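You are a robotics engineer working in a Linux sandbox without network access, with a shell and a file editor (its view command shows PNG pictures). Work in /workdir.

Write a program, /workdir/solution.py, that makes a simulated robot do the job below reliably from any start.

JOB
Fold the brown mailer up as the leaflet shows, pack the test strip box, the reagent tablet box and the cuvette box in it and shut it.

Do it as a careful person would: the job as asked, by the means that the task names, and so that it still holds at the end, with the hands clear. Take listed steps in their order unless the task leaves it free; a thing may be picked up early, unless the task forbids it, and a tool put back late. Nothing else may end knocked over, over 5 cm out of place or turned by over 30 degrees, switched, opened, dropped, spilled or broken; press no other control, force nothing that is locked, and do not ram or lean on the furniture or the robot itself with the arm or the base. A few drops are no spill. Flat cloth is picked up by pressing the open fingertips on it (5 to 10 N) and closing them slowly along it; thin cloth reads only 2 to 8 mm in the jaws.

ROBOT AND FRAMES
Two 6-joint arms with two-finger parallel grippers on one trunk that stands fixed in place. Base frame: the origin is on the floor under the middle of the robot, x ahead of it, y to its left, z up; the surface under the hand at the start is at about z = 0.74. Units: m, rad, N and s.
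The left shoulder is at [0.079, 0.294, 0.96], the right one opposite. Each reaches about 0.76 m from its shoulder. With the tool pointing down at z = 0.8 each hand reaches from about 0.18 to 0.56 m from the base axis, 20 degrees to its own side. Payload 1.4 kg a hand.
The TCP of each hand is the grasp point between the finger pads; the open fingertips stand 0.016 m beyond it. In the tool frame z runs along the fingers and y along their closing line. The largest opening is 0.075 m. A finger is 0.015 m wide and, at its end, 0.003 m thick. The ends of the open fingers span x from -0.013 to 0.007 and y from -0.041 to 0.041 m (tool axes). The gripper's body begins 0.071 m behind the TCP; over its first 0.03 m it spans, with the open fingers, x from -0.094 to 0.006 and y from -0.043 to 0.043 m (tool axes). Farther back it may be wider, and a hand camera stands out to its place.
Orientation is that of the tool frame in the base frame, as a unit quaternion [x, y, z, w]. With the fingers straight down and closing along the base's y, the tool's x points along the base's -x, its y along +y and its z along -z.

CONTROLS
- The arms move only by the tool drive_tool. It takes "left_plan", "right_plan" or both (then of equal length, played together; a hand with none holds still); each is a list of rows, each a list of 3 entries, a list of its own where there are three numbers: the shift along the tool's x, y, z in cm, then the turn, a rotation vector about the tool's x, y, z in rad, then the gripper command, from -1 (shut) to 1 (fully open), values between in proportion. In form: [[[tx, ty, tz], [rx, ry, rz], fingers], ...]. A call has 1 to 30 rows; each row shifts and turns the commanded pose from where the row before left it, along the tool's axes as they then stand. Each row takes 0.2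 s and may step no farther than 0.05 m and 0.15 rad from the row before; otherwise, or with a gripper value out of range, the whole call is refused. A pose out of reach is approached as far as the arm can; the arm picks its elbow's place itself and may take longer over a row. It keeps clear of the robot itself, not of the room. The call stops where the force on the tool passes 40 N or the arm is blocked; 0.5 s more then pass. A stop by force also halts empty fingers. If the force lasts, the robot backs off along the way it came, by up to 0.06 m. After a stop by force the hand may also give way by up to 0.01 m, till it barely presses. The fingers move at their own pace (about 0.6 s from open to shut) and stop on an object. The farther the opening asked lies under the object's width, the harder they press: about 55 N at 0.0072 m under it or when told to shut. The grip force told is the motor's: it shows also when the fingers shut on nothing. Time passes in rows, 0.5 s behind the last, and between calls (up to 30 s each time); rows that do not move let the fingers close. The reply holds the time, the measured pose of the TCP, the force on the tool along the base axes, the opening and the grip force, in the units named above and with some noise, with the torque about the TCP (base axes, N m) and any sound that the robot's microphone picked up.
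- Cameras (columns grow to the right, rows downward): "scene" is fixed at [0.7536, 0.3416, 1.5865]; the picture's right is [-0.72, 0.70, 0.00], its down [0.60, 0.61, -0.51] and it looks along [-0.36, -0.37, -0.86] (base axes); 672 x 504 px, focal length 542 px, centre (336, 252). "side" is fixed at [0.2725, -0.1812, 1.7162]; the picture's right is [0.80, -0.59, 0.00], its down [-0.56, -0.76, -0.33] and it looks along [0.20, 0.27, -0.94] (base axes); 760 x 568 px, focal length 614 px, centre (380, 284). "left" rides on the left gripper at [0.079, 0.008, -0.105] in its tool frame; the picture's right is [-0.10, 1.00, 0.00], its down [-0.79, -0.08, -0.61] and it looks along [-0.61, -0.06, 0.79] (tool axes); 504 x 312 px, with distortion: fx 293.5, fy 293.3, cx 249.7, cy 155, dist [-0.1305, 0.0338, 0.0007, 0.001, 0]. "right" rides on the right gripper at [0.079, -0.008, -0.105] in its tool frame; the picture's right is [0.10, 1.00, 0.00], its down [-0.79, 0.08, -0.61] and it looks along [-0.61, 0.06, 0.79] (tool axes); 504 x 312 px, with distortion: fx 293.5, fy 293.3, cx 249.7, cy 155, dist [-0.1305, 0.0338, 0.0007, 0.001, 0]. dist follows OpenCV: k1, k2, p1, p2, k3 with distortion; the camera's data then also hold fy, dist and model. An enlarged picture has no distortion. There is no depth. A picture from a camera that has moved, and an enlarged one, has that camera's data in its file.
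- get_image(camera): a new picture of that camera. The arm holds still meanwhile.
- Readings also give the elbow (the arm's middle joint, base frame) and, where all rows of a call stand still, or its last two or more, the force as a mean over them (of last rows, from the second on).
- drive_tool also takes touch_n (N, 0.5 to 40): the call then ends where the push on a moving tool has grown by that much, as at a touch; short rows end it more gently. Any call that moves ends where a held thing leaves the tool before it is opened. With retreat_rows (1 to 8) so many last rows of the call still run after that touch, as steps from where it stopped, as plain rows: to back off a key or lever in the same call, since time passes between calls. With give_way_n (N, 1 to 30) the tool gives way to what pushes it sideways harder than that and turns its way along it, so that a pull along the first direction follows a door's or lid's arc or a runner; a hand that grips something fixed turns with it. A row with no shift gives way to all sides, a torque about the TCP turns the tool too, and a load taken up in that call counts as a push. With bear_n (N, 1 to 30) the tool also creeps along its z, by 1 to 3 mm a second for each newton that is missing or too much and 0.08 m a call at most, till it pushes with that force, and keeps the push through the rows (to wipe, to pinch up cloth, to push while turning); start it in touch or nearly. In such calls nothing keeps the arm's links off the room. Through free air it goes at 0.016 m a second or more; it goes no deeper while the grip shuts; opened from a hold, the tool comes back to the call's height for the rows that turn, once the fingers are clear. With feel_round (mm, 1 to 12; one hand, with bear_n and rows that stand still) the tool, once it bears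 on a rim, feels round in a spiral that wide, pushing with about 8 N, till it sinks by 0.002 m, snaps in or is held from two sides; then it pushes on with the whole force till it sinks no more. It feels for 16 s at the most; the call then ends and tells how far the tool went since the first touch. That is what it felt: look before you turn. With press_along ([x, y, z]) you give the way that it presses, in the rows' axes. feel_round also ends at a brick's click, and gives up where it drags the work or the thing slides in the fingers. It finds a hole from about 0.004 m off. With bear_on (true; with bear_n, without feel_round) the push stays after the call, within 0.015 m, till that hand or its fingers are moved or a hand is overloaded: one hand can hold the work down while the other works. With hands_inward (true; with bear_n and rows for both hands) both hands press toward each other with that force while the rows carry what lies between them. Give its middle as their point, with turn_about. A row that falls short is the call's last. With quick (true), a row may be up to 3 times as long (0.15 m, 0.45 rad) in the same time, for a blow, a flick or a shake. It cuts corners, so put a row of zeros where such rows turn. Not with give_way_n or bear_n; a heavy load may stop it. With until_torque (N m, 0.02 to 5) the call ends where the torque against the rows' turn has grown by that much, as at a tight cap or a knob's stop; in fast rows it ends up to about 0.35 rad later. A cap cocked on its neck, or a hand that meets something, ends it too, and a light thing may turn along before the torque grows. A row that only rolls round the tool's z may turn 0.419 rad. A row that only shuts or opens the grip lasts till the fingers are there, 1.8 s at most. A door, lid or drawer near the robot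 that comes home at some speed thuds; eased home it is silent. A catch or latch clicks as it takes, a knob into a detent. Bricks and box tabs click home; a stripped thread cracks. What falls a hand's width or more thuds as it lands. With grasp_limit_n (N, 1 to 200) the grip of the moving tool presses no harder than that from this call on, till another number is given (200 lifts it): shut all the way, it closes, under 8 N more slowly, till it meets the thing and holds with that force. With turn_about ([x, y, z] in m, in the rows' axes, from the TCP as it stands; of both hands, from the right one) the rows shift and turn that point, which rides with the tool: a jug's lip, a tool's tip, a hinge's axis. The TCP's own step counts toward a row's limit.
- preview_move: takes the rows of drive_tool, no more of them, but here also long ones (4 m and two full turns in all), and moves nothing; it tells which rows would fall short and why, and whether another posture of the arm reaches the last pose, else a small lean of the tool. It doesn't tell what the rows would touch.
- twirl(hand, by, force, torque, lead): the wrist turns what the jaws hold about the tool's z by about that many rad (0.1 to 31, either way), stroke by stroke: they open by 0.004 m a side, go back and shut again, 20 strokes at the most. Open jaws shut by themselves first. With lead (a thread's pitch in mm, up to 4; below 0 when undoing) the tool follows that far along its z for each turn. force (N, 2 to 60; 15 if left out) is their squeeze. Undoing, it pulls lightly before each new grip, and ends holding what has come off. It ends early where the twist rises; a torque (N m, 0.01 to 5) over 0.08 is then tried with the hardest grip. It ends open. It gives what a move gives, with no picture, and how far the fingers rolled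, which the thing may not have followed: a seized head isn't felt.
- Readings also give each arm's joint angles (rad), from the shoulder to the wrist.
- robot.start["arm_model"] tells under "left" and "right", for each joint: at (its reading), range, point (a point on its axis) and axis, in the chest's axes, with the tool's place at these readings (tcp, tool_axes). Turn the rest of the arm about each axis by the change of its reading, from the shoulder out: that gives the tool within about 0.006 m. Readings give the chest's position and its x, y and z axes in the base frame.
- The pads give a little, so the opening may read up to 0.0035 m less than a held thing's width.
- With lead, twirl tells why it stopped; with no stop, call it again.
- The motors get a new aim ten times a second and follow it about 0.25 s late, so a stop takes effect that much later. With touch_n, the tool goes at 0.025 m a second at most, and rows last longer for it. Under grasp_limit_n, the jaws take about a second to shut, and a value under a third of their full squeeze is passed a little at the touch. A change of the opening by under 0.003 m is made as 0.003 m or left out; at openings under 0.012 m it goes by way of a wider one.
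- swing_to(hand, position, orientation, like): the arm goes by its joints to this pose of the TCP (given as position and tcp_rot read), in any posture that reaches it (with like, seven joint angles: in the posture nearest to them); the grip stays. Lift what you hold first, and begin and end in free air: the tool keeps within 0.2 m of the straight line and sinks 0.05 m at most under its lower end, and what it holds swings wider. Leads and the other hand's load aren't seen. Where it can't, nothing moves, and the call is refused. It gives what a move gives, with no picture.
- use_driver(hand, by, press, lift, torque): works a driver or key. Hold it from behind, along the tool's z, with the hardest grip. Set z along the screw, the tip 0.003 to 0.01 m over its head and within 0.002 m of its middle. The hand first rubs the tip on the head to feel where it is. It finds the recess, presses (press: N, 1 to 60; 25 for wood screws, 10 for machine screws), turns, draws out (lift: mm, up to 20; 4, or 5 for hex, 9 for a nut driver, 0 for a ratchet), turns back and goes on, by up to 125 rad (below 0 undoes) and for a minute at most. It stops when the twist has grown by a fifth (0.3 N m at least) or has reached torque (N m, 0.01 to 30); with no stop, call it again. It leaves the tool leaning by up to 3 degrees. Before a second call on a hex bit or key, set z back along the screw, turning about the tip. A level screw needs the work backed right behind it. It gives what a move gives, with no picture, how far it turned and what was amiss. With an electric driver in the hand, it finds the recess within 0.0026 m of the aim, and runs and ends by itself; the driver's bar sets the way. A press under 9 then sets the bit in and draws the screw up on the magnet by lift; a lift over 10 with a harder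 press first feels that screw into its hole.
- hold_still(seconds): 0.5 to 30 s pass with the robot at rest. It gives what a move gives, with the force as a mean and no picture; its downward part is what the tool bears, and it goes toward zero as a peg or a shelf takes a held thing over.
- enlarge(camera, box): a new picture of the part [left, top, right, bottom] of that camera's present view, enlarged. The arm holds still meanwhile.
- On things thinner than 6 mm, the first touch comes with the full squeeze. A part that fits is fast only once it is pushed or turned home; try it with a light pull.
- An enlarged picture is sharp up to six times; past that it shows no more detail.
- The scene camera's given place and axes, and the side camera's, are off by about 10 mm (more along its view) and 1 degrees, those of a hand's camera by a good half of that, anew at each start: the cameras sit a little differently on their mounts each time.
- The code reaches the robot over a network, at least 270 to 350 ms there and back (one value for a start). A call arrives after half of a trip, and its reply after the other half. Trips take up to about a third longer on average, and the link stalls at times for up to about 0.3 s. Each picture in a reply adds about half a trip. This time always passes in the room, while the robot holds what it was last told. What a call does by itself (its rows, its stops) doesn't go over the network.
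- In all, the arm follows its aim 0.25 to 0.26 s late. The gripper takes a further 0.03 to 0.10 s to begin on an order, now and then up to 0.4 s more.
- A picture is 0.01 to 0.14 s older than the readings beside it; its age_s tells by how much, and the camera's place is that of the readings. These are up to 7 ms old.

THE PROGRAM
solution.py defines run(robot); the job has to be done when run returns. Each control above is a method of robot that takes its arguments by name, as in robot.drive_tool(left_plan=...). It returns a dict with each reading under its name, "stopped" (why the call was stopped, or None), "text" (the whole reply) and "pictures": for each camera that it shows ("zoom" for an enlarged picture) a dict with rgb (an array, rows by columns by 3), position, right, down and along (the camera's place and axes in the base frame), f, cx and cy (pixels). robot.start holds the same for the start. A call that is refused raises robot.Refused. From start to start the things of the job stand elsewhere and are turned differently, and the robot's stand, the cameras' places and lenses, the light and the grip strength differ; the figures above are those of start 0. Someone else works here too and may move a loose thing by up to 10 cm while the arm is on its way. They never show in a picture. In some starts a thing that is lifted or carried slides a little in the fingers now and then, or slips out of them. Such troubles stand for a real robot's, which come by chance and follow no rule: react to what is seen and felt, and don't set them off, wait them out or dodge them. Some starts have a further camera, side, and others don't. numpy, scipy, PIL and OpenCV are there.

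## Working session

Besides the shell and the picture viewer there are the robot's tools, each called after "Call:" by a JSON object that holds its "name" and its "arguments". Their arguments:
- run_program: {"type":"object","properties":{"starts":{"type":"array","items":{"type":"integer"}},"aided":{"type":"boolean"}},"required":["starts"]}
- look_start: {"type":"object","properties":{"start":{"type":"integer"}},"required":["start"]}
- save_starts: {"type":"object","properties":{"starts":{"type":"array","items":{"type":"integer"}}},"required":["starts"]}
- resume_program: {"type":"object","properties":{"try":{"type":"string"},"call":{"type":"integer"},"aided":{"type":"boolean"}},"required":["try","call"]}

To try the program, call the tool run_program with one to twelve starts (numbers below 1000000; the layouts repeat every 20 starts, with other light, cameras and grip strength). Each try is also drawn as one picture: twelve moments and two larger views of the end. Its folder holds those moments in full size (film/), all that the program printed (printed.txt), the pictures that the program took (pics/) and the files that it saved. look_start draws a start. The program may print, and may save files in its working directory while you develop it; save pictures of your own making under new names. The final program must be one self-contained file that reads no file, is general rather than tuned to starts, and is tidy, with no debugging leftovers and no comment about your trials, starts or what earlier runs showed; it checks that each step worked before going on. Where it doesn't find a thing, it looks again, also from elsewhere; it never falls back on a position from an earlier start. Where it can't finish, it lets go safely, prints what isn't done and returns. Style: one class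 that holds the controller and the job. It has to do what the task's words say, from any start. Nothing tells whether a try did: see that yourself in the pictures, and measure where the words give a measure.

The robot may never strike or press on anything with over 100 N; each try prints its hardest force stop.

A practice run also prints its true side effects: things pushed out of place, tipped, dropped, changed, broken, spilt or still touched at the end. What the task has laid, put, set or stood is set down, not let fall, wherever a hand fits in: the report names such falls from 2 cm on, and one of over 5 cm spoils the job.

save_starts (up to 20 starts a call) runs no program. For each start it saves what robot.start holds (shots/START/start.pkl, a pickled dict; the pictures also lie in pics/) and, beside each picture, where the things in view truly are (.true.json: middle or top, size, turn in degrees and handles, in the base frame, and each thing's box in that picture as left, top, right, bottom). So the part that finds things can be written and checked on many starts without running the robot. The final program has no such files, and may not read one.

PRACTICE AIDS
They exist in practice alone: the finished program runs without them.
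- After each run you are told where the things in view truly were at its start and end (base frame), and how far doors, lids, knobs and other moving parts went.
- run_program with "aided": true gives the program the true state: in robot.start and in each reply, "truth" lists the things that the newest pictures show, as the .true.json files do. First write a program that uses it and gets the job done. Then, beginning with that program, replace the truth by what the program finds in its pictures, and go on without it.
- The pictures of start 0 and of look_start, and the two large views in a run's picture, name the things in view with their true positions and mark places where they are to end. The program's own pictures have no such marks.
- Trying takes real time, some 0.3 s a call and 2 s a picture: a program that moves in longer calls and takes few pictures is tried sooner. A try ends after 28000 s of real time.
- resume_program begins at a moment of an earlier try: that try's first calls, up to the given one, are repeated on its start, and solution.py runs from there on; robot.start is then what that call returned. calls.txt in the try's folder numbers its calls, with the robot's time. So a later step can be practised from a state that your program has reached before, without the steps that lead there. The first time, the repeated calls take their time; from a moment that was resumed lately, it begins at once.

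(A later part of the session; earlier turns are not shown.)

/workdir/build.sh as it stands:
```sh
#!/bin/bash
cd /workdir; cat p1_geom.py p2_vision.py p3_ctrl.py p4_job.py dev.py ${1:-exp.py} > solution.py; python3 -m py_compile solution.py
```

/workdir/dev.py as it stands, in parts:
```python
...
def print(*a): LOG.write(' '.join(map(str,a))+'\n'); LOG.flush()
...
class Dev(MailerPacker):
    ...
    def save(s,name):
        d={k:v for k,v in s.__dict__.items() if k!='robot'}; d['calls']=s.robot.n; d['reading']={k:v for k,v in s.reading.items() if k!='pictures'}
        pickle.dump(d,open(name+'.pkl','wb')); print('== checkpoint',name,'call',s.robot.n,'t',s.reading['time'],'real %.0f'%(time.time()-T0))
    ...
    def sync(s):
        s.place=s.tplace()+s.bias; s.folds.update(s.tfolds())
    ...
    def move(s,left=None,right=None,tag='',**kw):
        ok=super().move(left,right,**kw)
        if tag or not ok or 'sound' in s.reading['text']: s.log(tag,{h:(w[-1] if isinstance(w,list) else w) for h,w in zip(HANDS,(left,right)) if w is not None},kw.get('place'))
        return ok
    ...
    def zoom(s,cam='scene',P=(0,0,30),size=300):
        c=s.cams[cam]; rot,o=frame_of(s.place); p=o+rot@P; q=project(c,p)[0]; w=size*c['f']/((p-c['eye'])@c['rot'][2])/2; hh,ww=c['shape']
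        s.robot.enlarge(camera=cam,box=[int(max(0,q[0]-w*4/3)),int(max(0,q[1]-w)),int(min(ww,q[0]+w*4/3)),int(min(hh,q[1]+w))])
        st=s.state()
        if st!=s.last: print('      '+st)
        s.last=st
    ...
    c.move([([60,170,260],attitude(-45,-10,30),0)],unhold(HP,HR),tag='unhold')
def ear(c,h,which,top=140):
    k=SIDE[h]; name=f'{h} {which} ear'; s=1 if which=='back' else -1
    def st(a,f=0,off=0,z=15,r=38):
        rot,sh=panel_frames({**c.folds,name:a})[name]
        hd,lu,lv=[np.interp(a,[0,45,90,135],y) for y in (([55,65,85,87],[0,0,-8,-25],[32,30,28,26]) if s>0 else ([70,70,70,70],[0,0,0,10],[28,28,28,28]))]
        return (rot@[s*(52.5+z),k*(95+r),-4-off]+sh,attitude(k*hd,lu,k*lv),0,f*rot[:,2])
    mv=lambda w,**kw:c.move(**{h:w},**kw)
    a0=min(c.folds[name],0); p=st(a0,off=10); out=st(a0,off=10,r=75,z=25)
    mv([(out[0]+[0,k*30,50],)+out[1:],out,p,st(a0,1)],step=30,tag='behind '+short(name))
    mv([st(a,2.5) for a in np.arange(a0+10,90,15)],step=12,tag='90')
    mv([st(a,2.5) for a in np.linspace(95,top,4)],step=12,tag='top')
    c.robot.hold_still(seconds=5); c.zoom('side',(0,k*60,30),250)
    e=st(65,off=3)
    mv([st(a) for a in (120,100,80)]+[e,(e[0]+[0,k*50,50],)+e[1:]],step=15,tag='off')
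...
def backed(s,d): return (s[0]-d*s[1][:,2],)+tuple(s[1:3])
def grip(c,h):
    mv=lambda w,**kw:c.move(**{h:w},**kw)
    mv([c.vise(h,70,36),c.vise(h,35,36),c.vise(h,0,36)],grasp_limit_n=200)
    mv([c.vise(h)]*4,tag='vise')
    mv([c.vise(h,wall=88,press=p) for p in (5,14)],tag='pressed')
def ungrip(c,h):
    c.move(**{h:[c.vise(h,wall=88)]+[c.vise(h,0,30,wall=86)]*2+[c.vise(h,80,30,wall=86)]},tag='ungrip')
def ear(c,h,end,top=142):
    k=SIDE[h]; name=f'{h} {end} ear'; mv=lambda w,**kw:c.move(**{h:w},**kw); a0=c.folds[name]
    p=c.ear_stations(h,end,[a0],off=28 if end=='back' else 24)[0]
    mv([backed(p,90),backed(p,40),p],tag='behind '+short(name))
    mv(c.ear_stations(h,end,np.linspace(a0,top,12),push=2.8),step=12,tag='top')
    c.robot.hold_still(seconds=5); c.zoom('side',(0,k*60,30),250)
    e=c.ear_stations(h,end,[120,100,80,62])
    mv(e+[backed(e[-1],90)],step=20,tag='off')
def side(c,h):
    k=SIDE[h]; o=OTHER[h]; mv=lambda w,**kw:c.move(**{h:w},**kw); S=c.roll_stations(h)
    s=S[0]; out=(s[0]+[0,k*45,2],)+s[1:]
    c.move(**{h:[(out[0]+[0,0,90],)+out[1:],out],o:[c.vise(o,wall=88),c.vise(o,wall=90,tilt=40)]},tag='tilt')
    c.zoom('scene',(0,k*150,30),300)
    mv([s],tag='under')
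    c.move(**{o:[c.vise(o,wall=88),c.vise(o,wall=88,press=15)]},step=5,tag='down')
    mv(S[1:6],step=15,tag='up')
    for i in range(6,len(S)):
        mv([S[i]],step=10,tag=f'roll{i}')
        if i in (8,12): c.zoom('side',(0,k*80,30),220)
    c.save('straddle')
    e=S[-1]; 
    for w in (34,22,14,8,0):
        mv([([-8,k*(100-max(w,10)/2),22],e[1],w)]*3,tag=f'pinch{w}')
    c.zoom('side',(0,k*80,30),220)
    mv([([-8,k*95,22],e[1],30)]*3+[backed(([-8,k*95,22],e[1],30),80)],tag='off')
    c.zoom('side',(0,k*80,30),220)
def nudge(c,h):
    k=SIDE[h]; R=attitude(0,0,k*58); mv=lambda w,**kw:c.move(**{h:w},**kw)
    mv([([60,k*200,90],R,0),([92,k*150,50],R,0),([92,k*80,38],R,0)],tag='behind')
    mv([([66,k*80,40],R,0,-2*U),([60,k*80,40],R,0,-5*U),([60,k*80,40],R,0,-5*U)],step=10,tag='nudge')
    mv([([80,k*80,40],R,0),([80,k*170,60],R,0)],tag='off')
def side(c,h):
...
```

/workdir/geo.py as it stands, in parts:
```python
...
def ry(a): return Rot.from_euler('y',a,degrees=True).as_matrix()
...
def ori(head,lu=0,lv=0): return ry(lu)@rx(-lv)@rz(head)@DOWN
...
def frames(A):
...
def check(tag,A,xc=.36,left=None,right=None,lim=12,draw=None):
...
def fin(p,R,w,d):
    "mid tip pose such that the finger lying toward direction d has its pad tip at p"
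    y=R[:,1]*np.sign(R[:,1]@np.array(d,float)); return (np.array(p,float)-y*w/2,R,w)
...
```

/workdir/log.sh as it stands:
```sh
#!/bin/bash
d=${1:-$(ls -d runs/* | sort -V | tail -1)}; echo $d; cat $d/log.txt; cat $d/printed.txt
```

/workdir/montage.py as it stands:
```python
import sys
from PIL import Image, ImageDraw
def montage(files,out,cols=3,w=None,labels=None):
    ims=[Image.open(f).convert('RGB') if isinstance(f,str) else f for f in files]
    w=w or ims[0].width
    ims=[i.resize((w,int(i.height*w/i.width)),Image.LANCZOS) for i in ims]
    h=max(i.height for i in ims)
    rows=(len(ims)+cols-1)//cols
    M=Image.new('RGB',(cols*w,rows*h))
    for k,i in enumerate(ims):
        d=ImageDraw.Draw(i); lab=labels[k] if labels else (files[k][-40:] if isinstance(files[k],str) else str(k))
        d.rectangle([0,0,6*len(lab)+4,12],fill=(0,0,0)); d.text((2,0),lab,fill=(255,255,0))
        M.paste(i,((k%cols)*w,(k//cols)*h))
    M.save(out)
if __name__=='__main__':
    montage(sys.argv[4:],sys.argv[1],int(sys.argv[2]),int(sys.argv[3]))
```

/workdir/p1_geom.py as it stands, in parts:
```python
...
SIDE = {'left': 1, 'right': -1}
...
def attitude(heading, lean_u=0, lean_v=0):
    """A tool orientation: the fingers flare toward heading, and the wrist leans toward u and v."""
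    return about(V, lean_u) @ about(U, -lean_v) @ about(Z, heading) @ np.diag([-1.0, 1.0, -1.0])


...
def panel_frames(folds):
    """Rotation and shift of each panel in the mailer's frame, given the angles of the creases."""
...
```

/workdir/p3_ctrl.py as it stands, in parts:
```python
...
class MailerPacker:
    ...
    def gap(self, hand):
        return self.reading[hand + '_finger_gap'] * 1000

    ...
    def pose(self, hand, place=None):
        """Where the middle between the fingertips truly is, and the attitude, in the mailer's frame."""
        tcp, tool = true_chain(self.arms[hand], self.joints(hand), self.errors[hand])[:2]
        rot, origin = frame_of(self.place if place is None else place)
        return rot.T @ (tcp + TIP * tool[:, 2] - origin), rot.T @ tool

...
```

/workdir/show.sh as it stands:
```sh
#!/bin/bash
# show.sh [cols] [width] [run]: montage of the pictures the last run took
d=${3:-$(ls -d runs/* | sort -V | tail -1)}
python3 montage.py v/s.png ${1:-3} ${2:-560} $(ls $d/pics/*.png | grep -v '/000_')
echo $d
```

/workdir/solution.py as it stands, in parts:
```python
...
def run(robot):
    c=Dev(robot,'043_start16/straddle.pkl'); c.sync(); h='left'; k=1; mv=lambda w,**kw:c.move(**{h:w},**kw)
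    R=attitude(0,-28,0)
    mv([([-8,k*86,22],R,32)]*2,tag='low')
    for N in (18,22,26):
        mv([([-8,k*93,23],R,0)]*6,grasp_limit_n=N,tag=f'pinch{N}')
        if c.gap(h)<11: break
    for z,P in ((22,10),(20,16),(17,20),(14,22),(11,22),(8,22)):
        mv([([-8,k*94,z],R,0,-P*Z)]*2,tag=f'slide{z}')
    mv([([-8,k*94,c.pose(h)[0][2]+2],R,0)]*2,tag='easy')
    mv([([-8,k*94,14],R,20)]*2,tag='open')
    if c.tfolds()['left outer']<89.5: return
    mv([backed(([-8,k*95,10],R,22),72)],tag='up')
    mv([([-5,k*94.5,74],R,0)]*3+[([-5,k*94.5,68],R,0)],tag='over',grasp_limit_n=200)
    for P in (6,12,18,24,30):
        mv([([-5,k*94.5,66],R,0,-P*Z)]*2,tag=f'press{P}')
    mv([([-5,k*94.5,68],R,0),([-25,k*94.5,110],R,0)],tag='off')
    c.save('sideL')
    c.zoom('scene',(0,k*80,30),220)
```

View /workdir/v/leaf.png

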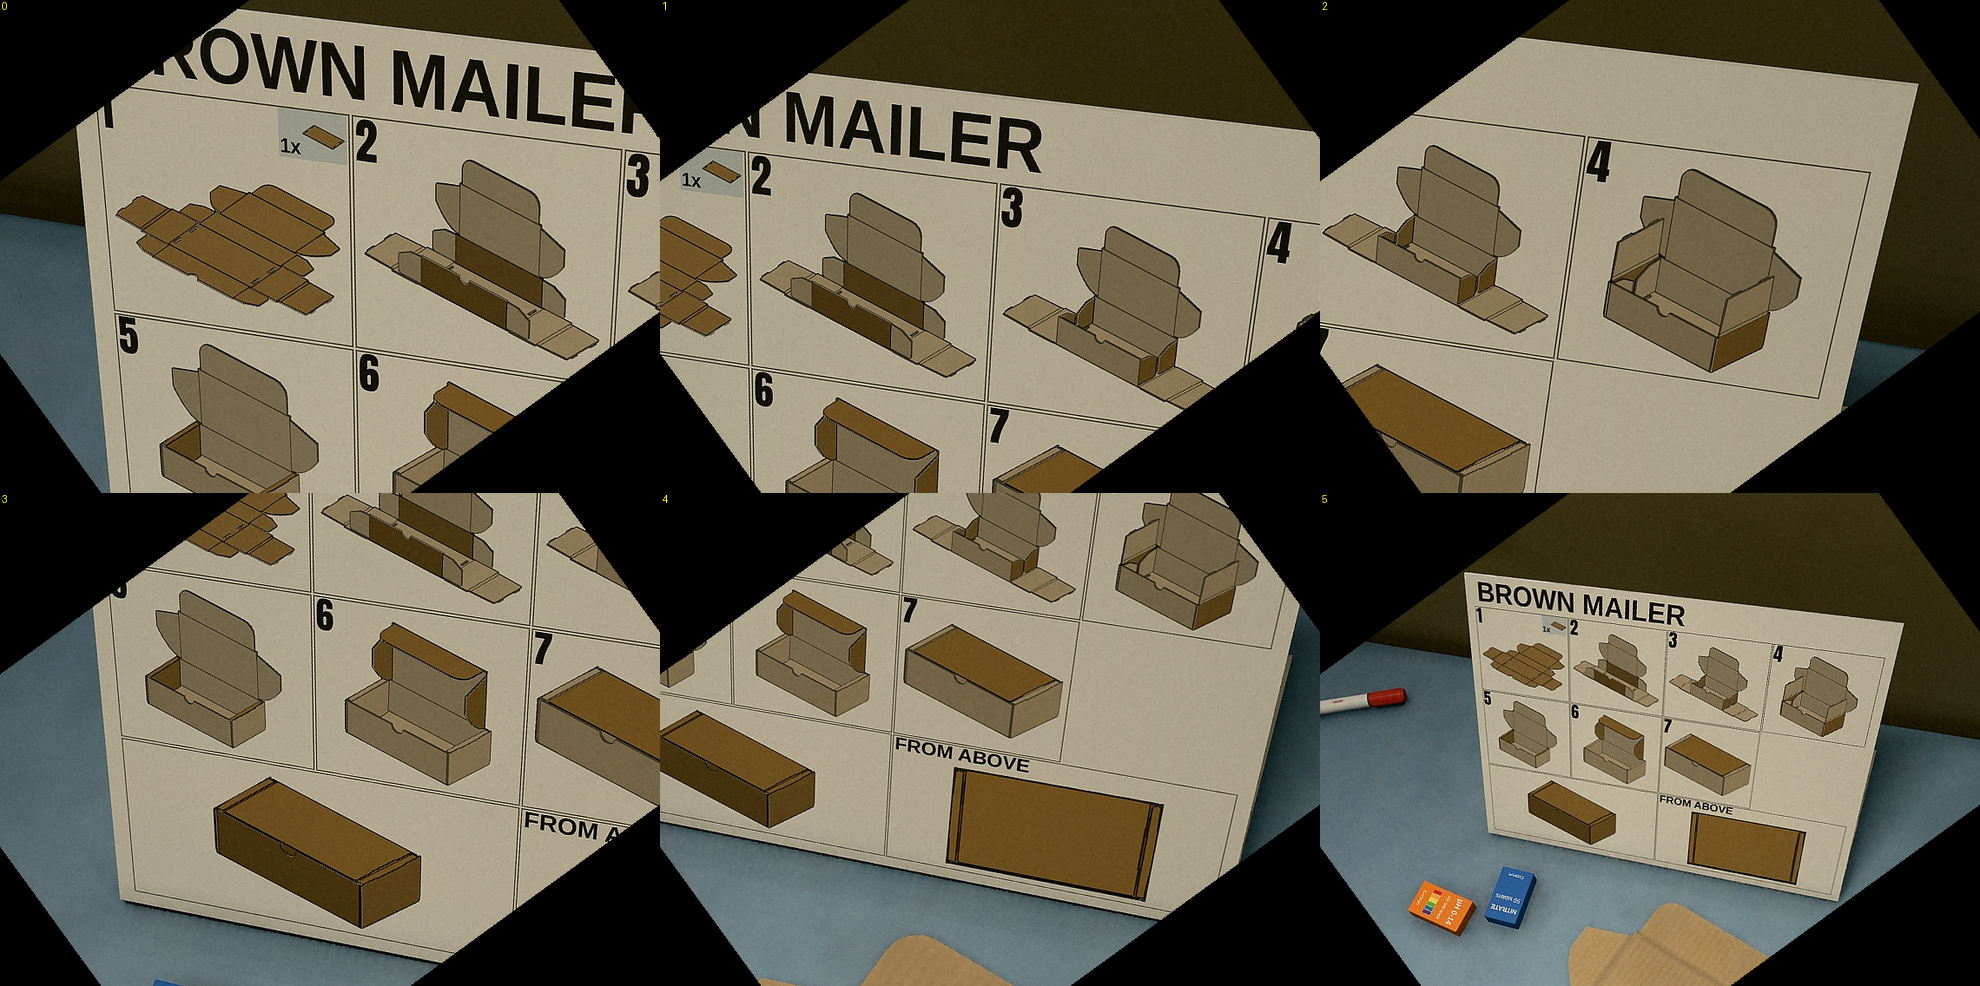

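```bash
cd /workdir
python3 - <<'E'
s=open('dev.py').read()
# drop shadowed defs
import re
i=s.index('def ear(c,h,which'); j=s.index("OTHER={")
s=s[:i]+s[j:]
i=s.index('def side(c,h)'); j=s.index('def nudge')
s=s[:i]+s[j:]
i=s.index("    c.save('straddle')")
s=s[:i]+'''    R=attitude(0,-28,0)
    mv([([-8,k*86,22],R,32)]*2,tag='low')
    for N in (18,22,26):
        mv([([-8,k*93,23],R,0)]*6,grasp_limit_n=N,tag=f'pinch{N}')
        if c.gap(h)<11: break
    for z,P in ((22,10),(20,16),(17,20),(14,22),(11,22)):
        mv([([-8,k*94,z],R,0,-P*Z)]*2,tag=f'slide{z}')
        if 'click' in c.reading['text']: break
    mv([([-8,k*94,c.pose(h)[0][2]+2],R,0)]*2,tag='easy')
    mv([([-8,k*94,14],R,20)]*2,tag='open')
    mv([backed(([-8,k*95,10],R,22),100)],tag='up')
'''
open('dev.py','w').write(s)
E
cat > exp.py <<'E'
def run(robot):
    c=Dev(robot,'048_start16/sideL.pkl'); c.sync()
    c.move(([-30,200,130],attitude(-45,0,30),30))
    ungrip(c,'right')
    c.move(None,[([-60,-200,110],attitude(80,0,-33),0)]); c.sync()
    grip(c,'left'); c.sync()
    ear(c,'right','back'); c.sync(); ear(c,'right','front'); c.sync()
    nudge(c,'right'); c.sync(); c.save('earsR')
    side(c,'right'); c.sync(); c.save('sideR')
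    c.zoom('side',(0,0,60),400); c.zoom('scene',(0,0,60),400)
E
./build.sh
```

```text
(no output)
```

Call:
{"name": "resume_program", "arguments": {"try": "048_start16", "call": 143, "aided": true}}

```text
start 16: the program ran to its end; ended at 375 s after 39 calls; force stops 0; side effects: kit box front is still touched; picture: runs/049_start16/film.png
truly, at the start (base frame, m): brown mailer middle [0.356, 0.009, 0.741], turned -85.0 degrees; test strip box middle [0.516, 0.378, 0.748], turned 173.0 degrees; brown mailer inside top [0.36, 0.01, 0.743], turned -85.0 degrees; reagent tablet box middle [0.301, 0.296, 0.749], turned -110.0 degrees; cuvette box middle [0.278, -0.244, 0.748], turned -64.0 degrees; brown mailer right outer wall middle [0.367, -0.119, 0.741], turned to -0.0 degrees (shut 90.0, open 0.0); brown mailer right front ear middle [0.284, -0.117, 0.741], turned to -0.0 degrees (shut 90.0, open 0.0); brown mailer right wall top middle [0.371, -0.153, 0.741], turned to 0.0 degrees (shut 90.0, open 0.0); brown mailer left inner wall middle [0.338, 0.204, 0.741], turned to 0.0 degrees (shut 90.0, open 0.0); brown mailer right inner wall middle [0.374, -0.186, 0.741], turned to 0.0 degrees (shut 90.0, open 0.0); brown mailer front wall middle [0.272, 0.002, 0.741], turned to 0.0 degrees (shut 90.0, open 0.0); brown mailer right back ear middle [0.449, -0.102, 0.741], turned to 0.0 degrees (shut 90.0, open 0.0); brown mailer left wall top middle [0.341, 0.171, 0.741], turned to 0.0 degrees (shut 90.0, open 0.0); brown mailer back wall middle [0.44, 0.017, 0.741], turned to -0.0 degrees (shut 90.0, open 0.0); brown mailer left outer wall middle [0.344, 0.138, 0.741], turned to -0.0 degrees (shut 90.0, open 0.0); brown mailer left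 back ear middle [0.428, 0.135, 0.741], turned to 0.0 degrees (shut 90.0, open 0.0)
truly, at the end (base frame, m): brown mailer middle [0.4, -0.007, 0.742], turned -89.0 degrees; test strip box middle [0.516, 0.378, 0.748], turned 173.0 degrees; brown mailer inside top [0.404, -0.006, 0.743], turned -89.0 degrees; reagent tablet box middle [0.301, 0.296, 0.749], turned -110.0 degrees; cuvette box middle [0.25, -0.258, 0.748], turned -47.0 degrees; brown mailer left front ear middle [0.368, 0.088, 0.77], turned to 89.5 degrees (shut 90.0, open 0.0); brown mailer left inner wall middle [0.398, 0.085, 0.774], turned to 99.5 degrees (shut 90.0, open 0.0); brown mailer left wall top middle [0.398, 0.089, 0.803], turned to 79.7 degrees (shut 90.0, open 0.0); brown mailer left outer wall middle [0.398, 0.092, 0.772], turned to 89.6 degrees (shut 90.0, open 0.0); brown mailer front wall middle [0.346, -0.007, 0.772], turned to 90.4 degrees (shut 90.0, open 0.0); brown mailer right wall top middle [0.401, -0.102, 0.803], turned to 82.8 degrees (shut 90.0, open 0.0); brown mailer right front ear middle [0.371, -0.102, 0.77], turned to 89.5 degrees (shut 90.0, open 0.0); brown mailer right inner wall middle [0.401, -0.098, 0.773], turned to 96.5 degrees (shut 90.0, open 0.0); brown mailer right outer wall middle [0.401, -0.105, 0.772], turned to 89.6 degrees (shut 90.0, open 0.0); brown mailer right lid wing middle [0.454, -0.115, 0.855], turned to 0.1 degrees (shut 90.0, open 0.0); brown mailer right back ear middle [0.431, -0.101, 0.771], turned to 89.5 degrees (shut 90.0, open 0.0)
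truly, parts that move: brown mailer right outer wall turns from 90 (shut) to 0 (open) degrees: -0 at the start, -0 to 90.4 on the way, 89.6 at the end; brown mailer right front ear turns from 90 (shut) to 0 (open) degrees: -0 at the start, -36.7 to 145.7 on the way, 89.5 at the end; brown mailer right wall top turns from 90 (shut) to 0 (open) degrees: 0 at the start, 0 to 98.3 on the way, 82.8 at the end; brown mailer left inner wall turns from 90 (shut) to 0 (open) degrees: 0 at the start, 0 to 110.7 on the way, 99.5 at the end; brown mailer right inner wall turns from 90 (shut) to 0 (open) degrees: 0 at the start, 0 to 108.1 on the way, 96.5 at the end; brown mailer front wall turns from 90 (shut) to 0 (open) degrees: 0 at the start, 0 to 90.9 on the way, 90.4 at the end; brown mailer right back ear turns from 90 (shut) to 0 (open) degrees: 0 at the start, -12.8 to 151.7 on the way, 89.5 at the end; brown mailer left wall top turns from 90 (shut) to 0 (open) degrees: 0 at the start, 0 to 85.5 on the way, 79.7 at the end
```

```bash
cd /workdir; ./log.sh; ./show.sh 2 700
```

```text
runs/049_start16
ungrip #145 | r [ -60.6 -104.7   95.4] e[ 0.2  0.3 -2.6] F[ 0. -0. -1.] g30.3 
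      M[-1.  0.] 0deg front=89.9 lfe=89.5 lo=89.6 lt=79.8 lw=8.3 rbe=-12.8 rfe=-32.0 rt=1.0
vise #148 | l [-56.3  56.9  34.9] e[-2.3 -1.1  1.4] F[ 0. -1.  0.] g2.4 
      M[-1.  0.] 0deg back=88.1 front=89.9 lbe=89.5 lfe=89.5 li=99.5 lo=89.6 lt=79.8 lw=8.3 rfe=-32.0 rt=0.9
pressed #149 | l [-57.8  59.8  32.6] e[-2.6  1.8 -0.9] F[ 2. -2. 12.] g2.4 
      M[-1.  0.] 0deg tilt2 z2 back=88.1 front=89.9 lbe=89.5 lfe=89.5 li=99.5 lo=89.6 lt=79.8 lw=8.3 rfe=-32.0 rt=0.9
behind rbe #150 | r [  93.3 -126.1   34.6] e[ 1.  -0.6  0.4] F[-4. -1.  3.] g0.0 
      M[0. 0.] 0deg tilt2 z2 front=89.9 lbe=89.5 lfe=89.5 li=99.5 lo=89.6 lt=79.8 rbe=-12.8 rt=0.9
top #151 | r [ 32.4 -68.2  39.1] e[5.8 0.9 2.7] F[-3. -1.  1.] g0.0 
      M[-1.  0.] 0deg tilt2 z2 back=89.5 front=89.9 lbe=89.5 lfe=89.5 li=99.5 lo=89.6 lt=79.8 rbe=151.7 rt=0.9
      M[-1.  0.] 0deg tilt2 z2 back=89.5 front=89.9 lbe=89.5 lfe=89.5 li=99.5 lo=89.6 lt=79.8 rbe=151.6 rt=0.9
off #154 | r [ -11.6 -168.   100.9] e[ 1.5 -0.4 -1. ] F[ 3.  0. -1.] g0.0 
      M[-1.  0.] 0deg tilt2 z2 front=89.9 lbe=89.5 lfe=89.5 li=99.5 lo=89.6 lt=79.8 rfe=-31.9 rt=0.9
behind rfe #155 | r [ -96.8 -113.    38. ] e[-1.   0.8  2.6] F[-2. -3.  9.] g0.0 
      M[0. 0.] 0deg tilt2 z2 back=89.5 front=89.9 lbe=89.5 lfe=89.5 li=99.5 lo=89.6 lt=79.8 rbe=89.1 rfe=-36.7 rt=0.9
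top #156 | r [-29.5 -68.2  35.4] e[-4.   0.9 -0.2] F[ 4.  0. -3.] g0.0 
      M[ 1. -0.] 0deg tilt2 z2 front=89.9 lbe=89.5 lfe=89.5 li=99.5 lo=89.6 lt=79.8 rbe=89.1 rfe=145.7 rt=0.9
      M[0. 0.] 0deg tilt2 z2 front=89.8 lbe=89.5 lfe=89.5 li=99.5 lo=89.6 lt=79.8 rbe=89.1 rfe=145.7 rt=0.9
off #159 | r [ -20.6 -163.2  112.4] e[ 0.2  0.4 -1.1] F[-0.  1. -1.] g0.0 
      M[0. 0.] 0deg tilt2 z2 back=89.5 front=89.8 lbe=89.5 lfe=89.5 li=99.5 lo=89.6 lt=79.8 rfe=85.6 rt=0.9
behind #160 | r [ 92.6 -80.4  37.5] e[ 0.6 -0.4 -0.5] F[ 6.  0. -2.] g0.0 
      M[0. 0.] 0deg tilt2 z2 back=89.5 front=89.8 lbe=89.5 lfe=89.5 li=99.5 lo=89.6 lt=79.8 rbe=89.1 rt=0.9
nudge #161 | r [ 56.4 -80.1  39.4] e[-3.6 -0.1 -0.6] F[ 5. -2. -1.] g0.0 
      M[-1.  0.] -1deg tilt2 z2 back=90.6 front=90.1 lbe=89.5 lfe=89.5 li=99.5 lo=89.6 lt=79.7 rbe=89.1 rfe=85.5
off #162 | r [  80.6 -170.3   60.7] e[ 0.6 -0.3  0.7] F[-7.  2.  2.] g0.0 
      M[-1.  0.] -1deg tilt2 z2 front=90.2 lbe=89.5 lfe=89.5 li=99.5 lo=89.6 lt=79.7 rbe=89.1 rt=0.9
== checkpoint earsR call 162 t 343.2 real 238
tilt #163 | l [-54.2  61.8  40.2] e[-1.3 -0.6  2.1] F[ 2. -1. -1.] g2.4 | r [  -6.1 -250.5   12.8] e[ 1.9 -0.5  1.8] F[-2.  2.  2.] g0.0 
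      M[-1.  0.] 0deg tilt7 z12 back=90.6 front=90.9 lbe=89.5 lfe=89.5 li=99.5 lo=89.6 lt=79.7 lw=8.2 rt=0.9
down #165 | l [-56.6  61.3  32.5] e[-3.1  3.3 -1. ] F[-2.  1. 13.] g2.4 
      M[-1.  3.] 1deg back=90.6 front=90.9 lbe=89.5 lfe=89.5 li=99.5 lo=89.6 lt=79.7 rfe=85.5 ri=4.3 ro=8.3 rt=4.7
up #166 | r [  -8.  -118.6   79.9] e[0.  2.1 1.8] F[ 2. -2. -2.] g60.9 
      M[-1.  3.] 1deg front=90.9 lfe=89.5 li=99.5 lo=89.6 lt=79.7 rbe=89.1 rfe=89.2 ri=6.1 ro=84.5 rt=6.9
roll7 #167 | r [ -9.5 -84.5  71.8] e[-1.5  1.1 -0.9] F[-0. -2. -0.] g60.9 
      M[-1.  3.] 1deg front=90.8 lfe=89.5 li=99.5 lo=89.6 lt=79.7 rbe=90.0 rfe=90.0 ri=13.4 ro=90.4 rt=32.4
roll9 #168 | r [ -9.9 -79.   50.3] e[-1.9 -3.4 -3.4] F[1. 1. 0.] g53.1 
      M[-1.  3.] 1deg front=90.8 lfe=89.5 li=99.5 lo=89.6 lt=79.7 rbe=89.5 rfe=89.5 ri=11.2 ro=90.0 rt=90.8
roll11 #169 | r [-12.3 -85.7  24.8] e[-4.3 -7.7 -3.2] F[-2. -1.  2.] g48.0 
      M[-1.  3.] 1deg front=90.8 lbe=89.5 lfe=89.5 li=99.5 lo=89.6 lt=79.7 rbe=89.5 rfe=89.5 ri=47.6 ro=89.7 rt=98.3
roll #170 | r [-11.2 -86.4  17.9] e[-3.2 -7.4 -2.1] F[-2.  0.  3.] g45.0 
      M[-1.  2.] 1deg front=90.8 lbe=89.5 lfe=89.5 li=99.5 lo=89.6 lt=79.7 rbe=89.5 rfe=89.5 ri=53.6 ro=89.5 rt=98.2
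low #171 | r [ -8.6 -82.7  20.8] e[-0.6  3.3 -1.2] F[-0.  2. -1.] g32.1 
      M[-1.  2.] 1deg front=90.8 lbe=89.5 lfe=89.5 li=99.5 lo=89.6 lt=79.7 rbe=89.4 rfe=89.4 ri=55.3 ro=88.9 rt=97.6
pinch18 #172 | r [ -8.3 -86.5  22.7] e[-0.3  6.5 -0.3] F[ 0.  1. -0.] g21.3 
      M[-1.  2.] 1deg front=90.8 lbe=89.5 lfe=89.5 li=99.5 lo=89.6 lt=79.7 rbe=89.4 rfe=89.4 ri=71.2 ro=89.0 rt=91.8
pinch22 #173 | r [ -8.3 -86.6  22.8] e[-0.3  6.4 -0.2] F[-0. -0.  1.] g19.8 
      M[-1.  2.] 1deg front=90.7 lbe=89.5 lfe=89.5 li=99.5 lo=89.6 lt=79.7 rbe=89.5 rfe=89.5 ri=79.6 ro=89.6 rt=85.3
pinch26 #174 | r [ -7.6 -88.   22.9] e[ 0.4  5.  -0.1] F[-1.  0.  3.] g17.4 
      M[-1.  2.] 1deg front=90.7 lbe=89.5 lfe=89.5 li=99.5 lo=89.6 lt=79.7 rbe=89.8 rfe=89.8 ri=89.2 ro=90.3 rt=78.3
slide22 #175 | r [ -8.4 -92.7  21.1] e[-0.4  1.3 -0.9] F[2. 2. 9.] g9.0 
      M[-1.  2.] 1deg front=90.7 lbe=89.5 lfe=89.5 li=99.5 lo=89.6 lt=79.7 rbe=89.5 rfe=89.5 ri=108.1 ro=89.9 rt=72.0
slide20 #176 | r [ -9.8 -93.   19.4] e[-1.8  1.  -0.6] F[-1.  0. 18.] g9.0 
      M[-1.  2.] 1deg front=90.7 lbe=89.5 lfe=89.5 li=99.5 lo=89.6 lt=79.7 rbe=89.5 rfe=89.5 ri=106.4 ro=89.9 rt=73.8
slide17 #177 | r [-11.8 -94.3  15.2] e[-3.8 -0.3 -1.8] F[-5.  0. 27.] g9.0 heard: click, click 
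      M[-1.  2.] 1deg front=90.4 lbe=89.5 lfe=89.5 li=99.5 lo=89.6 lt=79.7 rbe=89.6 rfe=89.6 ri=97.5 ro=90.1 rt=82.9
easy #178 | r [ -6.3 -93.1  19.7] e[1.7 0.9 2.5] F[-4. -0. 13.] g9.0 
      M[0. 3.] 1deg front=90.4 lbe=89.5 lfe=89.5 li=99.5 lo=89.6 lt=79.7 rbe=89.8 rfe=89.8 ri=97.5 ro=90.3 rt=82.9
open #179 | r [ -6.6 -94.3  14. ] e[ 1.4 -0.3  0. ] F[-1. -0.  0.] g20.1 
      M[0. 3.] 1deg front=90.4 lbe=89.5 lfe=89.5 li=99.5 lo=89.6 lt=79.7 rbe=89.5 rfe=89.5 ri=96.5 ro=89.6 rt=82.8
up #180 | r [-53.4 -94.1  96.6] e[ 1.6  0.9 -1.7] F[ 3.  3. -1.] g23.1 
      M[0. 3.] 1deg front=90.4 lbe=89.5 lfe=89.5 li=99.5 lo=89.6 lt=79.7 rfe=89.5 ri=96.5 ro=89.6 rt=82.8
== checkpoint sideR call 180 t 374.2 real 335
      M[-0. -1.] 0deg front=90.4 lbe=89.5 lfe=89.5 li=99.5 lo=89.6 lt=79.7 rfe=89.5 ri=96.5 ro=89.6 rt=82.8
runs/049_start16
```

View /workdir/v/s.png

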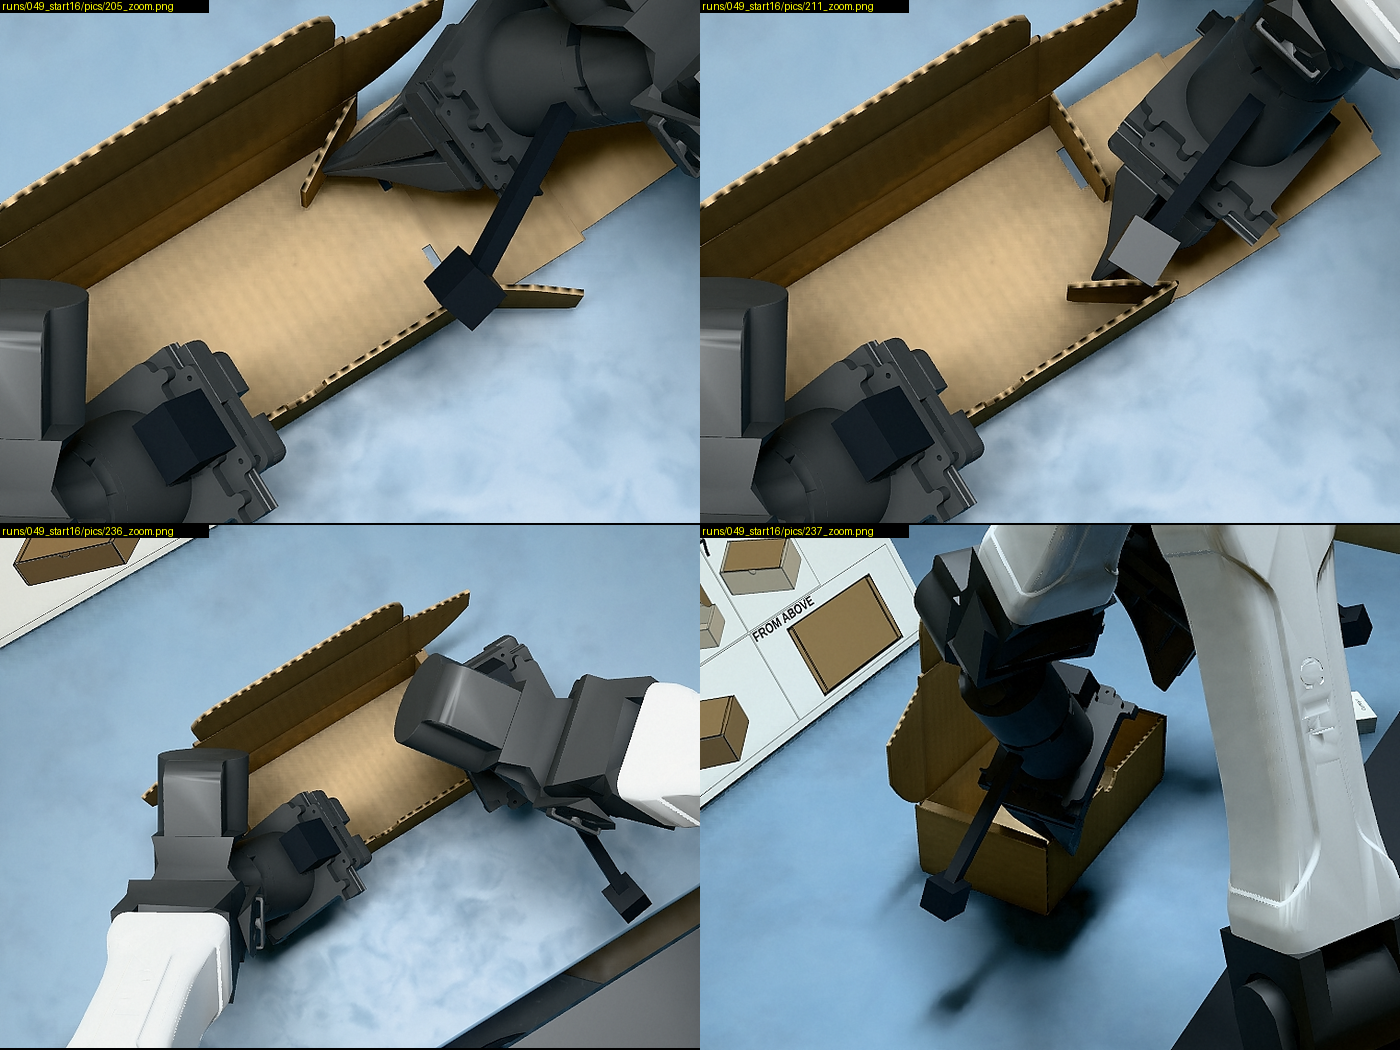

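```bash
cd /workdir
cat > t.py <<'E'
from geo import *
A0=dict(F=90,B=90,lfe=90,rfe=90,lbe=90,rbe=90,lo=90,ro=90,lt=90,rt=90,li=90,ri=90)
vise=lambda k:([-54,k*58,33],ori(-k*90,0,k*36),3)
for xc in (.36,.40):
  print(xc)
  for W in (0,45,90,150):
    A=dict(A0,rw=W); R,t=frames(A)['rw']
    check(f'wing{W}',A,xc,vise(1),(R@[165,-125,-5]+t,ori(90,0,-65),0))
  for lam in (45,60,75):
    for L,f in ((0,0),(0,55),(5,108),(30,85),(55,62)):
      A=dict(A0,rw=90,lw=90,lid=L,flap=f); R,t=frames(A)['flap']
      check(f'l{lam} {L},{f}',A,xc,None,(R@[246,-60,1.5]+t,ry(-L-f)@ori(90,0,-lam),3))
E
python3 t.py
```

```text
0.36
wing0      | l F=-0 lfe=7 lo=8 lt=3 li=3 | r rw=-0 | hh=inf
wing45     | l F=-0 lfe=7 lo=8 lt=3 li=3 | r rw=1 | hh=inf
wing90     | l F=-0 lfe=7 lo=8 lt=3 li=3 | r rw=2 | hh=inf
wing150    | l F=-0 lfe=7 lo=8 lt=3 li=3 | r lid=7 flap=3 rw=1 | hh=inf
l45 0,0    | r flap=-0
l45 0,55   | r flap=-0
l45 5,108  | r J4m=-60 benchx=136 flap=-0 rw=-1
l45 30,85  | r J4m=-72 J6m=10 benchx=103 flap=-0
l45 55,62  | r J4m=-79 J6m=6 table=-23 benchx=113 flap=-0
l60 0,0    | r flap=-0
l60 0,55   | r flap=-0
l60 5,108  | r J4m=-55 benchx=158 flap=-0 rw=-1
l60 30,85  | r J4m=-69 benchx=119 flap=-0
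l60 55,62  | r J4m=-79 J6m=10 table=-4 benchx=104 flap=-0
l75 0,0    | r flap=-0
l75 0,55   | r flap=-0
l75 5,108  | r J4m=3 J5m=-34 flap=-0 rw=-1
l75 30,85  | r J5m=-37 table=3 flap=-0 rw=11
l75 55,62  | r J5m=-40 table=-31 flap=-0
0.4
wing0      | l F=-0 lfe=7 lo=8 lt=3 li=3 | r rw=-0 | hh=inf
wing45     | l F=-0 lfe=7 lo=8 lt=3 li=3 | r rw=1 | hh=inf
wing90     | l F=-0 lfe=7 lo=8 lt=3 li=3 | r rw=2 | hh=inf
wing150    | l F=-0 lfe=7 lo=8 lt=3 li=3 | r lid=7 flap=3 rw=1 | hh=inf
l45 0,0    | r flap=-0
l45 0,55   | r flap=-0
l45 5,108  | r J4m=-51 flap=-0 rw=-1
l45 30,85  | r J4m=-63 benchx=137 flap=-0
l45 55,62  | r J4m=-72 J6m=9 table=-23 benchx=148 flap=-0
l60 0,0    | r flap=-0
l60 0,55   | r flap=-0
l60 5,108  | r J4m=-46 flap=-0 rw=-1
l60 30,85  | r J4m=-59 benchx=157 flap=-0
l60 55,62  | r J4m=-69 table=-5 benchx=147 flap=-0
l75 0,0    | r flap=-0
l75 0,55   | r flap=-0
l75 5,108  | r J4m=-4 J5m=-32 flap=-0 rw=-1
l75 30,85  | r J4m=6 J5m=-34 table=3 flap=-0 rw=11
l75 55,62  | r J5m=-36 table=-31 flap=-0
```

```bash
cd /workdir; cat > t.py <<'E'
from geo import *
A0=dict(F=90,B=90,lfe=90,rfe=90,lbe=90,rbe=90,lo=90,ro=90,lt=90,rt=90,li=90,ri=90)
vise=lambda k:([-54,k*58,33],ori(-k*90,0,k*36),3)
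for xc in (.40,):
  lv=([54,68,125],ori(-90,0,70),3)
  for f,lu in ((0,-5),(45,-10),(90,-20),(130,-35),(165,-48)):
    A=dict(A0,flap=f); R,t=frames(A)['flap']
    check(f'flap{f}',A,xc,lv,(R@[259,0,-5]+t,ori(90,lu,-45),0),lim=20)
  for hd,lam in ((90,65),(90,75),(125,65),(140,60)):
   for W in (0,90,150):
    A=dict(A0,rw=W,flap=98); R,t=frames(A)['rw']
    check(f'{hd} {lam} w{W}',A,xc,lv,(R@[165,-123,-5]+t,ori(hd,0,-lam),0),lim=20)
  for L,f,lu,w in ((0,98,-5,30),(30,98,-15,32),(60,110,-30,34),(75,100,-30,40)):
    A=dict(A0,rw=90,lw=90,flap=f,lid=L); R,t=frames(A)['flap']
    check(f'V{L}',A,xc,None,fin(R@[220+25,0,-1]+t,ori(90,lu,-25),w,(-1,0,0)),lim=20)
E
python3 t.py
```

```text
flap0      | l lid=-0 flap=0 lw=-0 | r flap=-1 | hh=inf
flap45     | l lid=-0 flap=0 lw=-0 | r flap=0 | hh=inf
flap90     | l lid=-0 flap=0 lw=-0 | r flap=-0 | hh=inf
flap130    | l lid=-0 flap=-1 lw=-0 | r flap=1 | hh=inf
flap165    | l lid=-0 flap=-1 lw=-0 | r lid=10 flap=-0 | hh=inf
90 65 w0   | l lid=-0 flap=0 lw=-0 | r rw=-0 | hh=inf
90 65 w90  | l lid=-0 flap=0 lw=-0 | r rw=3 | hh=inf
90 65 w150 | l lid=-0 flap=0 lw=-0 | r lid=7 flap=-1 rw=1 | hh=inf
90 75 w0   | l lid=-0 flap=0 lw=-0 | r rw=-0 | hh=inf
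90 75 w90  | l lid=-0 flap=0 lw=-0 | r rw=4 | hh=inf
90 75 w150 | l lid=-0 flap=0 lw=-0 | r lid=10 flap=-1 rw=2 | hh=inf
125 65 w0  | l lid=-0 flap=0 lw=-0 | r J6m=3 rw=-1 | hh=inf
125 65 w90 | l lid=-0 flap=0 lw=-0 | r rw=2 | hh=inf
125 65 w150 | l lid=-0 flap=0 lw=-0 | r lid=12 flap=-1 rw=1 | hh=inf
140 60 w0  | l lid=-0 flap=0 lw=-0 | r J6m=-12 rw=-1 | hh=inf
140 60 w90 | l lid=-0 flap=0 lw=-0 | r J6m=-1 rw=2 | hh=inf
140 60 w150 | l lid=-0 flap=0 lw=-0 | r J6m=8 lid=11 flap=0 rw=-0 | hh=inf
V0         | r lid=3 flap=-1
V30        | r lid=4 flap=-1
V60        | r lid=2 flap=-1
V75        | r F=-1 lid=-0 flap=-0
```

```bash
cd /workdir; cat > t.py <<'E'
from geo import *
A0=dict(F=90,B=90,lfe=90,rfe=90,lbe=90,rbe=90,lo=90,ro=90,lt=90,rt=90,li=90,ri=90)
vise=lambda k:([-54,k*58,33],ori(-k*90,0,k*36),3)
for xc in (.40,):
  lv=([54,72,118],ori(-90,0,70),3)
  check('lv',dict(A0,flap=90),xc,lv,None,lim=20)
  for hd,lu,lam in ((-75,-10,52),(-60,-10,55),(-80,0,50),(-80,-20,50)):
   for W in (0,90,150):
    A=dict(A0,rw=W,flap=98); R,t=frames(A)['rw']
    check(f'{hd} {lam} w{W}',A,xc,None,(R@[165,-123,-5]+t,ori(hd,lu,-lam),0),lim=20)
E
python3 t.py
```

```text
lv         | l lid=-0 flap=6 lw=-0
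-75 52 w0  | r rw=-1
-75 52 w90 | r rw=1
-75 52 w150 | r lid=10 flap=15 rw=2
-60 55 w0  | r rw=-1
-60 55 w90 | r rw=1
-60 55 w150 | r lid=5 flap=15 rw=1
-80 50 w0  | r rw=-1
-80 50 w90 | r rw=1
-80 50 w150 | r lid=9 flap=17 rw=1
-80 50 w0  | r rw=-1
-80 50 w90 | r rw=1
-80 50 w150 | r lid=12 flap=13 rw=2
```

```bash
cd /workdir; cat >> dev.py <<'E'
def at_panel(c,name,p,**f):
    rot,sh=panel_frames({**c.folds,**{k.replace('_',' '):v for k,v in f.items()}})[name]; return rot@p+sh,rot
def lidgrip(c,h):
    k=SIDE[h]; R=attitude(-k*90,0,k*70); p=np.array([54,k*72,118.]); mv=lambda w,**kw:c.move(**{h:w},**kw)
    mv([backed((p+[-40,0,20],R,40),110),backed((p,R,40),100),backed((p,R,40),40),(p,R,40)],grasp_limit_n=200)
    mv([(p,R,0)]*4,tag='lidvise')
def lidoff(c,h):
    k=SIDE[h]; R=attitude(-k*90,0,k*70); p=np.array([54,k*72,118.])
    c.move(**{h:[(p,R,24)]*3+[backed((p,R,24),100)]},tag='lidoff')
def flap(c,h,top):
    k=SIDE[h]; mv=lambda w,**kw:c.move(**{h:w},**kw)
    def st(a,off=5,F=0,s=39):
        p,rot=at_panel(c,'flap',[220+s,0,-off],flap=a); return (p,attitude(-k*90,np.interp(a,[0,90,130,165],[-5,-20,-35,-48]),k*45),0,F*rot[:,2])
    s0=st(0,20)
    mv([(s0[0]+[-30,k*120,30],)+s0[1:],backed(s0,45),s0],tag='behind flap')
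    mv([st(a,F=6) for a in np.linspace(0,90,8)],step=12,tag='90')
    mv([st(a,F=6) for a in np.linspace(100,top,6)],step=12,tag='top')
    c.robot.hold_still(seconds=5); c.zoom('side',(30,0,140),300)
    e=[st(a) for a in np.linspace(top-15,top*.6-20,4)]
    mv(e+[backed(e[-1],90)],step=20,tag='off')
def wing(c,h,top=146):
    k=SIDE[h]; mv=lambda w,**kw:c.move(**{h:w},**kw); name=h+' wing'; R=attitude(k*78,-8,k*50)
    def st(a,off=5,F=0):
        p,rot=at_panel(c,name,[165,k*123,-off],**{h+'_wing':a}); return (p,R,0,F*rot[:,2])
    a0=c.folds[name]; s0=st(a0,24)
    mv([backed(s0,110),backed(s0,45),s0],tag='behind wing')
    mv([st(a,F=4) for a in np.linspace(a0,top,12)],step=12,tag='top')
    c.robot.hold_still(seconds=5); c.zoom('side',(30,k*60,110),300)
    e=[st(a) for a in (120,100,80,62)]
    mv(e+[backed(e[-1],90)],step=20,tag='off')
E
cat > exp.py <<'E'
def run(robot):
    c=Dev(robot,'049_start16/sideR.pkl'); c.sync(); c.folds.update({'lid':0,'flap':0,'back':90,'right wing':0})
    c.move(None,([-30,-200,170],attitude(60,0,-40),0))
    ungrip(c,'left'); c.move(([-40,190,150],attitude(-90,0,50),40)); c.sync(); c.save('tray')
    lidgrip(c,'left'); c.sync()
    flap(c,'right',160); c.sync(); c.save('flap')
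    c.move(None,([20,-210,200],attitude(0,0,-48),0))
    wing(c,'right'); c.sync()
    lidoff(c,'left'); c.sync(); c.save('wingR')
    c.move(([40,220,190],attitude(0,0,50),0),([-60,-190,150],attitude(30,0,-40),30))
    grip(c,'right'); c.sync()
    wing(c,'left'); c.sync()
    ungrip(c,'right'); c.sync(); c.save('wings')
    c.zoom('scene',(0,0,90),350)
E
./build.sh
```

```text
(no output)
```

Call:
{"name": "resume_program", "arguments": {"try": "049_start16", "call": 180, "aided": true}}

```text
start 16: the program ran to its end; ended at 452 s after 29 calls; force stops 0; side effects: none; picture: runs/050_start16/film.png
truly, at the start (base frame, m): brown mailer middle [0.356, 0.009, 0.741], turned -85.0 degrees; test strip box middle [0.516, 0.378, 0.748], turned 173.0 degrees; brown mailer inside top [0.36, 0.01, 0.743], turned -85.0 degrees; reagent tablet box middle [0.301, 0.296, 0.749], turned -110.0 degrees; cuvette box middle [0.278, -0.244, 0.748], turned -64.0 degrees; brown mailer right outer wall middle [0.367, -0.119, 0.741], turned to -0.0 degrees (shut 90.0, open 0.0); brown mailer right front ear middle [0.284, -0.117, 0.741], turned to -0.0 degrees (shut 90.0, open 0.0); brown mailer right wall top middle [0.371, -0.153, 0.741], turned to 0.0 degrees (shut 90.0, open 0.0); brown mailer left inner wall middle [0.338, 0.204, 0.741], turned to 0.0 degrees (shut 90.0, open 0.0); brown mailer right inner wall middle [0.374, -0.186, 0.741], turned to 0.0 degrees (shut 90.0, open 0.0); brown mailer front wall middle [0.272, 0.002, 0.741], turned to 0.0 degrees (shut 90.0, open 0.0); brown mailer right back ear middle [0.449, -0.102, 0.741], turned to 0.0 degrees (shut 90.0, open 0.0); brown mailer left wall top middle [0.341, 0.171, 0.741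], turned to 0.0 degrees (shut 90.0, open 0.0); brown mailer back wall middle [0.44, 0.017, 0.741], turned to -0.0 degrees (shut 90.0, open 0.0); brown mailer left outer wall middle [0.344, 0.138, 0.741], turned to -0.0 degrees (shut 90.0, open 0.0); brown mailer left back ear middle [0.428, 0.135, 0.741], turned to 0.0 degrees (shut 90.0, open 0.0)
truly, at the end (base frame, m): brown mailer middle [0.399, -0.006, 0.741], turned -89.0 degrees; test strip box middle [0.516, 0.378, 0.748], turned 173.0 degrees; brown mailer inside top [0.403, -0.006, 0.743], turned -89.0 degrees; reagent tablet box middle [0.301, 0.296, 0.749], turned -110.0 degrees; cuvette box middle [0.25, -0.258, 0.748], turned -47.0 degrees; brown mailer right wall top middle [0.401, -0.101, 0.803], turned to 82.9 degrees (shut 90.0, open 0.0); brown mailer right front ear middle [0.37, -0.102, 0.771], turned to 89.5 degrees (shut 90.0, open 0.0); brown mailer right lid wing middle [0.433, -0.096, 0.855], turned to 81.6 degrees (shut 90.0, open 0.0); brown mailer right outer wall middle [0.401, -0.105, 0.772], turned to 89.6 degrees (shut 90.0, open 0.0); brown mailer right inner wall middle [0.401, -0.098, 0.773], turned to 96.4 degrees (shut 90.0, open 0.0); brown mailer right back ear middle [0.431, -0.101, 0.771], turned to 89.5 degrees (shut 90.0, open 0.0); brown mailer left lid wing middle [0.431, 0.084, 0.855], turned to 82.6 degrees (shut 90.0, open 0.0); brown mailer front wall middle [0.345, -0.007, 0.772], turned to 89.0 degrees (shut 90.0, open 0.0); brown mailer left wall top middle [0.398, 0.089, 0.803], turned to 79.7 degrees (shut 90.0, open 0.0); brown mailer lid middle [0.454, -0.006, 0.855], turned to -0.0 degrees (shut 90.0, open 0.0); brown mailer tuck flap middle [0.435, -0.006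, 0.926], turned to 46.7 degrees (shut 90.0, open 0.0)
truly, parts that move: brown mailer right outer wall turns from 90 (shut) to 0 (open) degrees: -0 at the start, -0 to 90.4 on the way, 89.6 at the end; brown mailer right front ear turns from 90 (shut) to 0 (open) degrees: -0 at the start, -36.7 to 145.7 on the way, 89.5 at the end; brown mailer right wall top turns from 90 (shut) to 0 (open) degrees: 0 at the start, 0 to 82.9 on the way, 82.9 at the end; brown mailer left inner wall turns from 90 (shut) to 0 (open) degrees: 0 at the start, 0 to 99.5 on the way, 99.5 at the end; brown mailer right inner wall turns from 90 (shut) to 0 (open) degrees: 0 at the start, 0 to 108.1 on the way, 96.4 at the end; brown mailer front wall turns from 90 (shut) to 0 (open) degrees: 0 at the start, 0 to 90.9 on the way, 89 at the end; brown mailer right back ear turns from 90 (shut) to 0 (open) degrees: 0 at the start, -12.8 to 151.7 on the way, 89.5 at the end; brown mailer left wall top turns from 90 (shut) to 0 (open) degrees: 0 at the start, 0 to 79.8 on the way, 79.7 at the end
```

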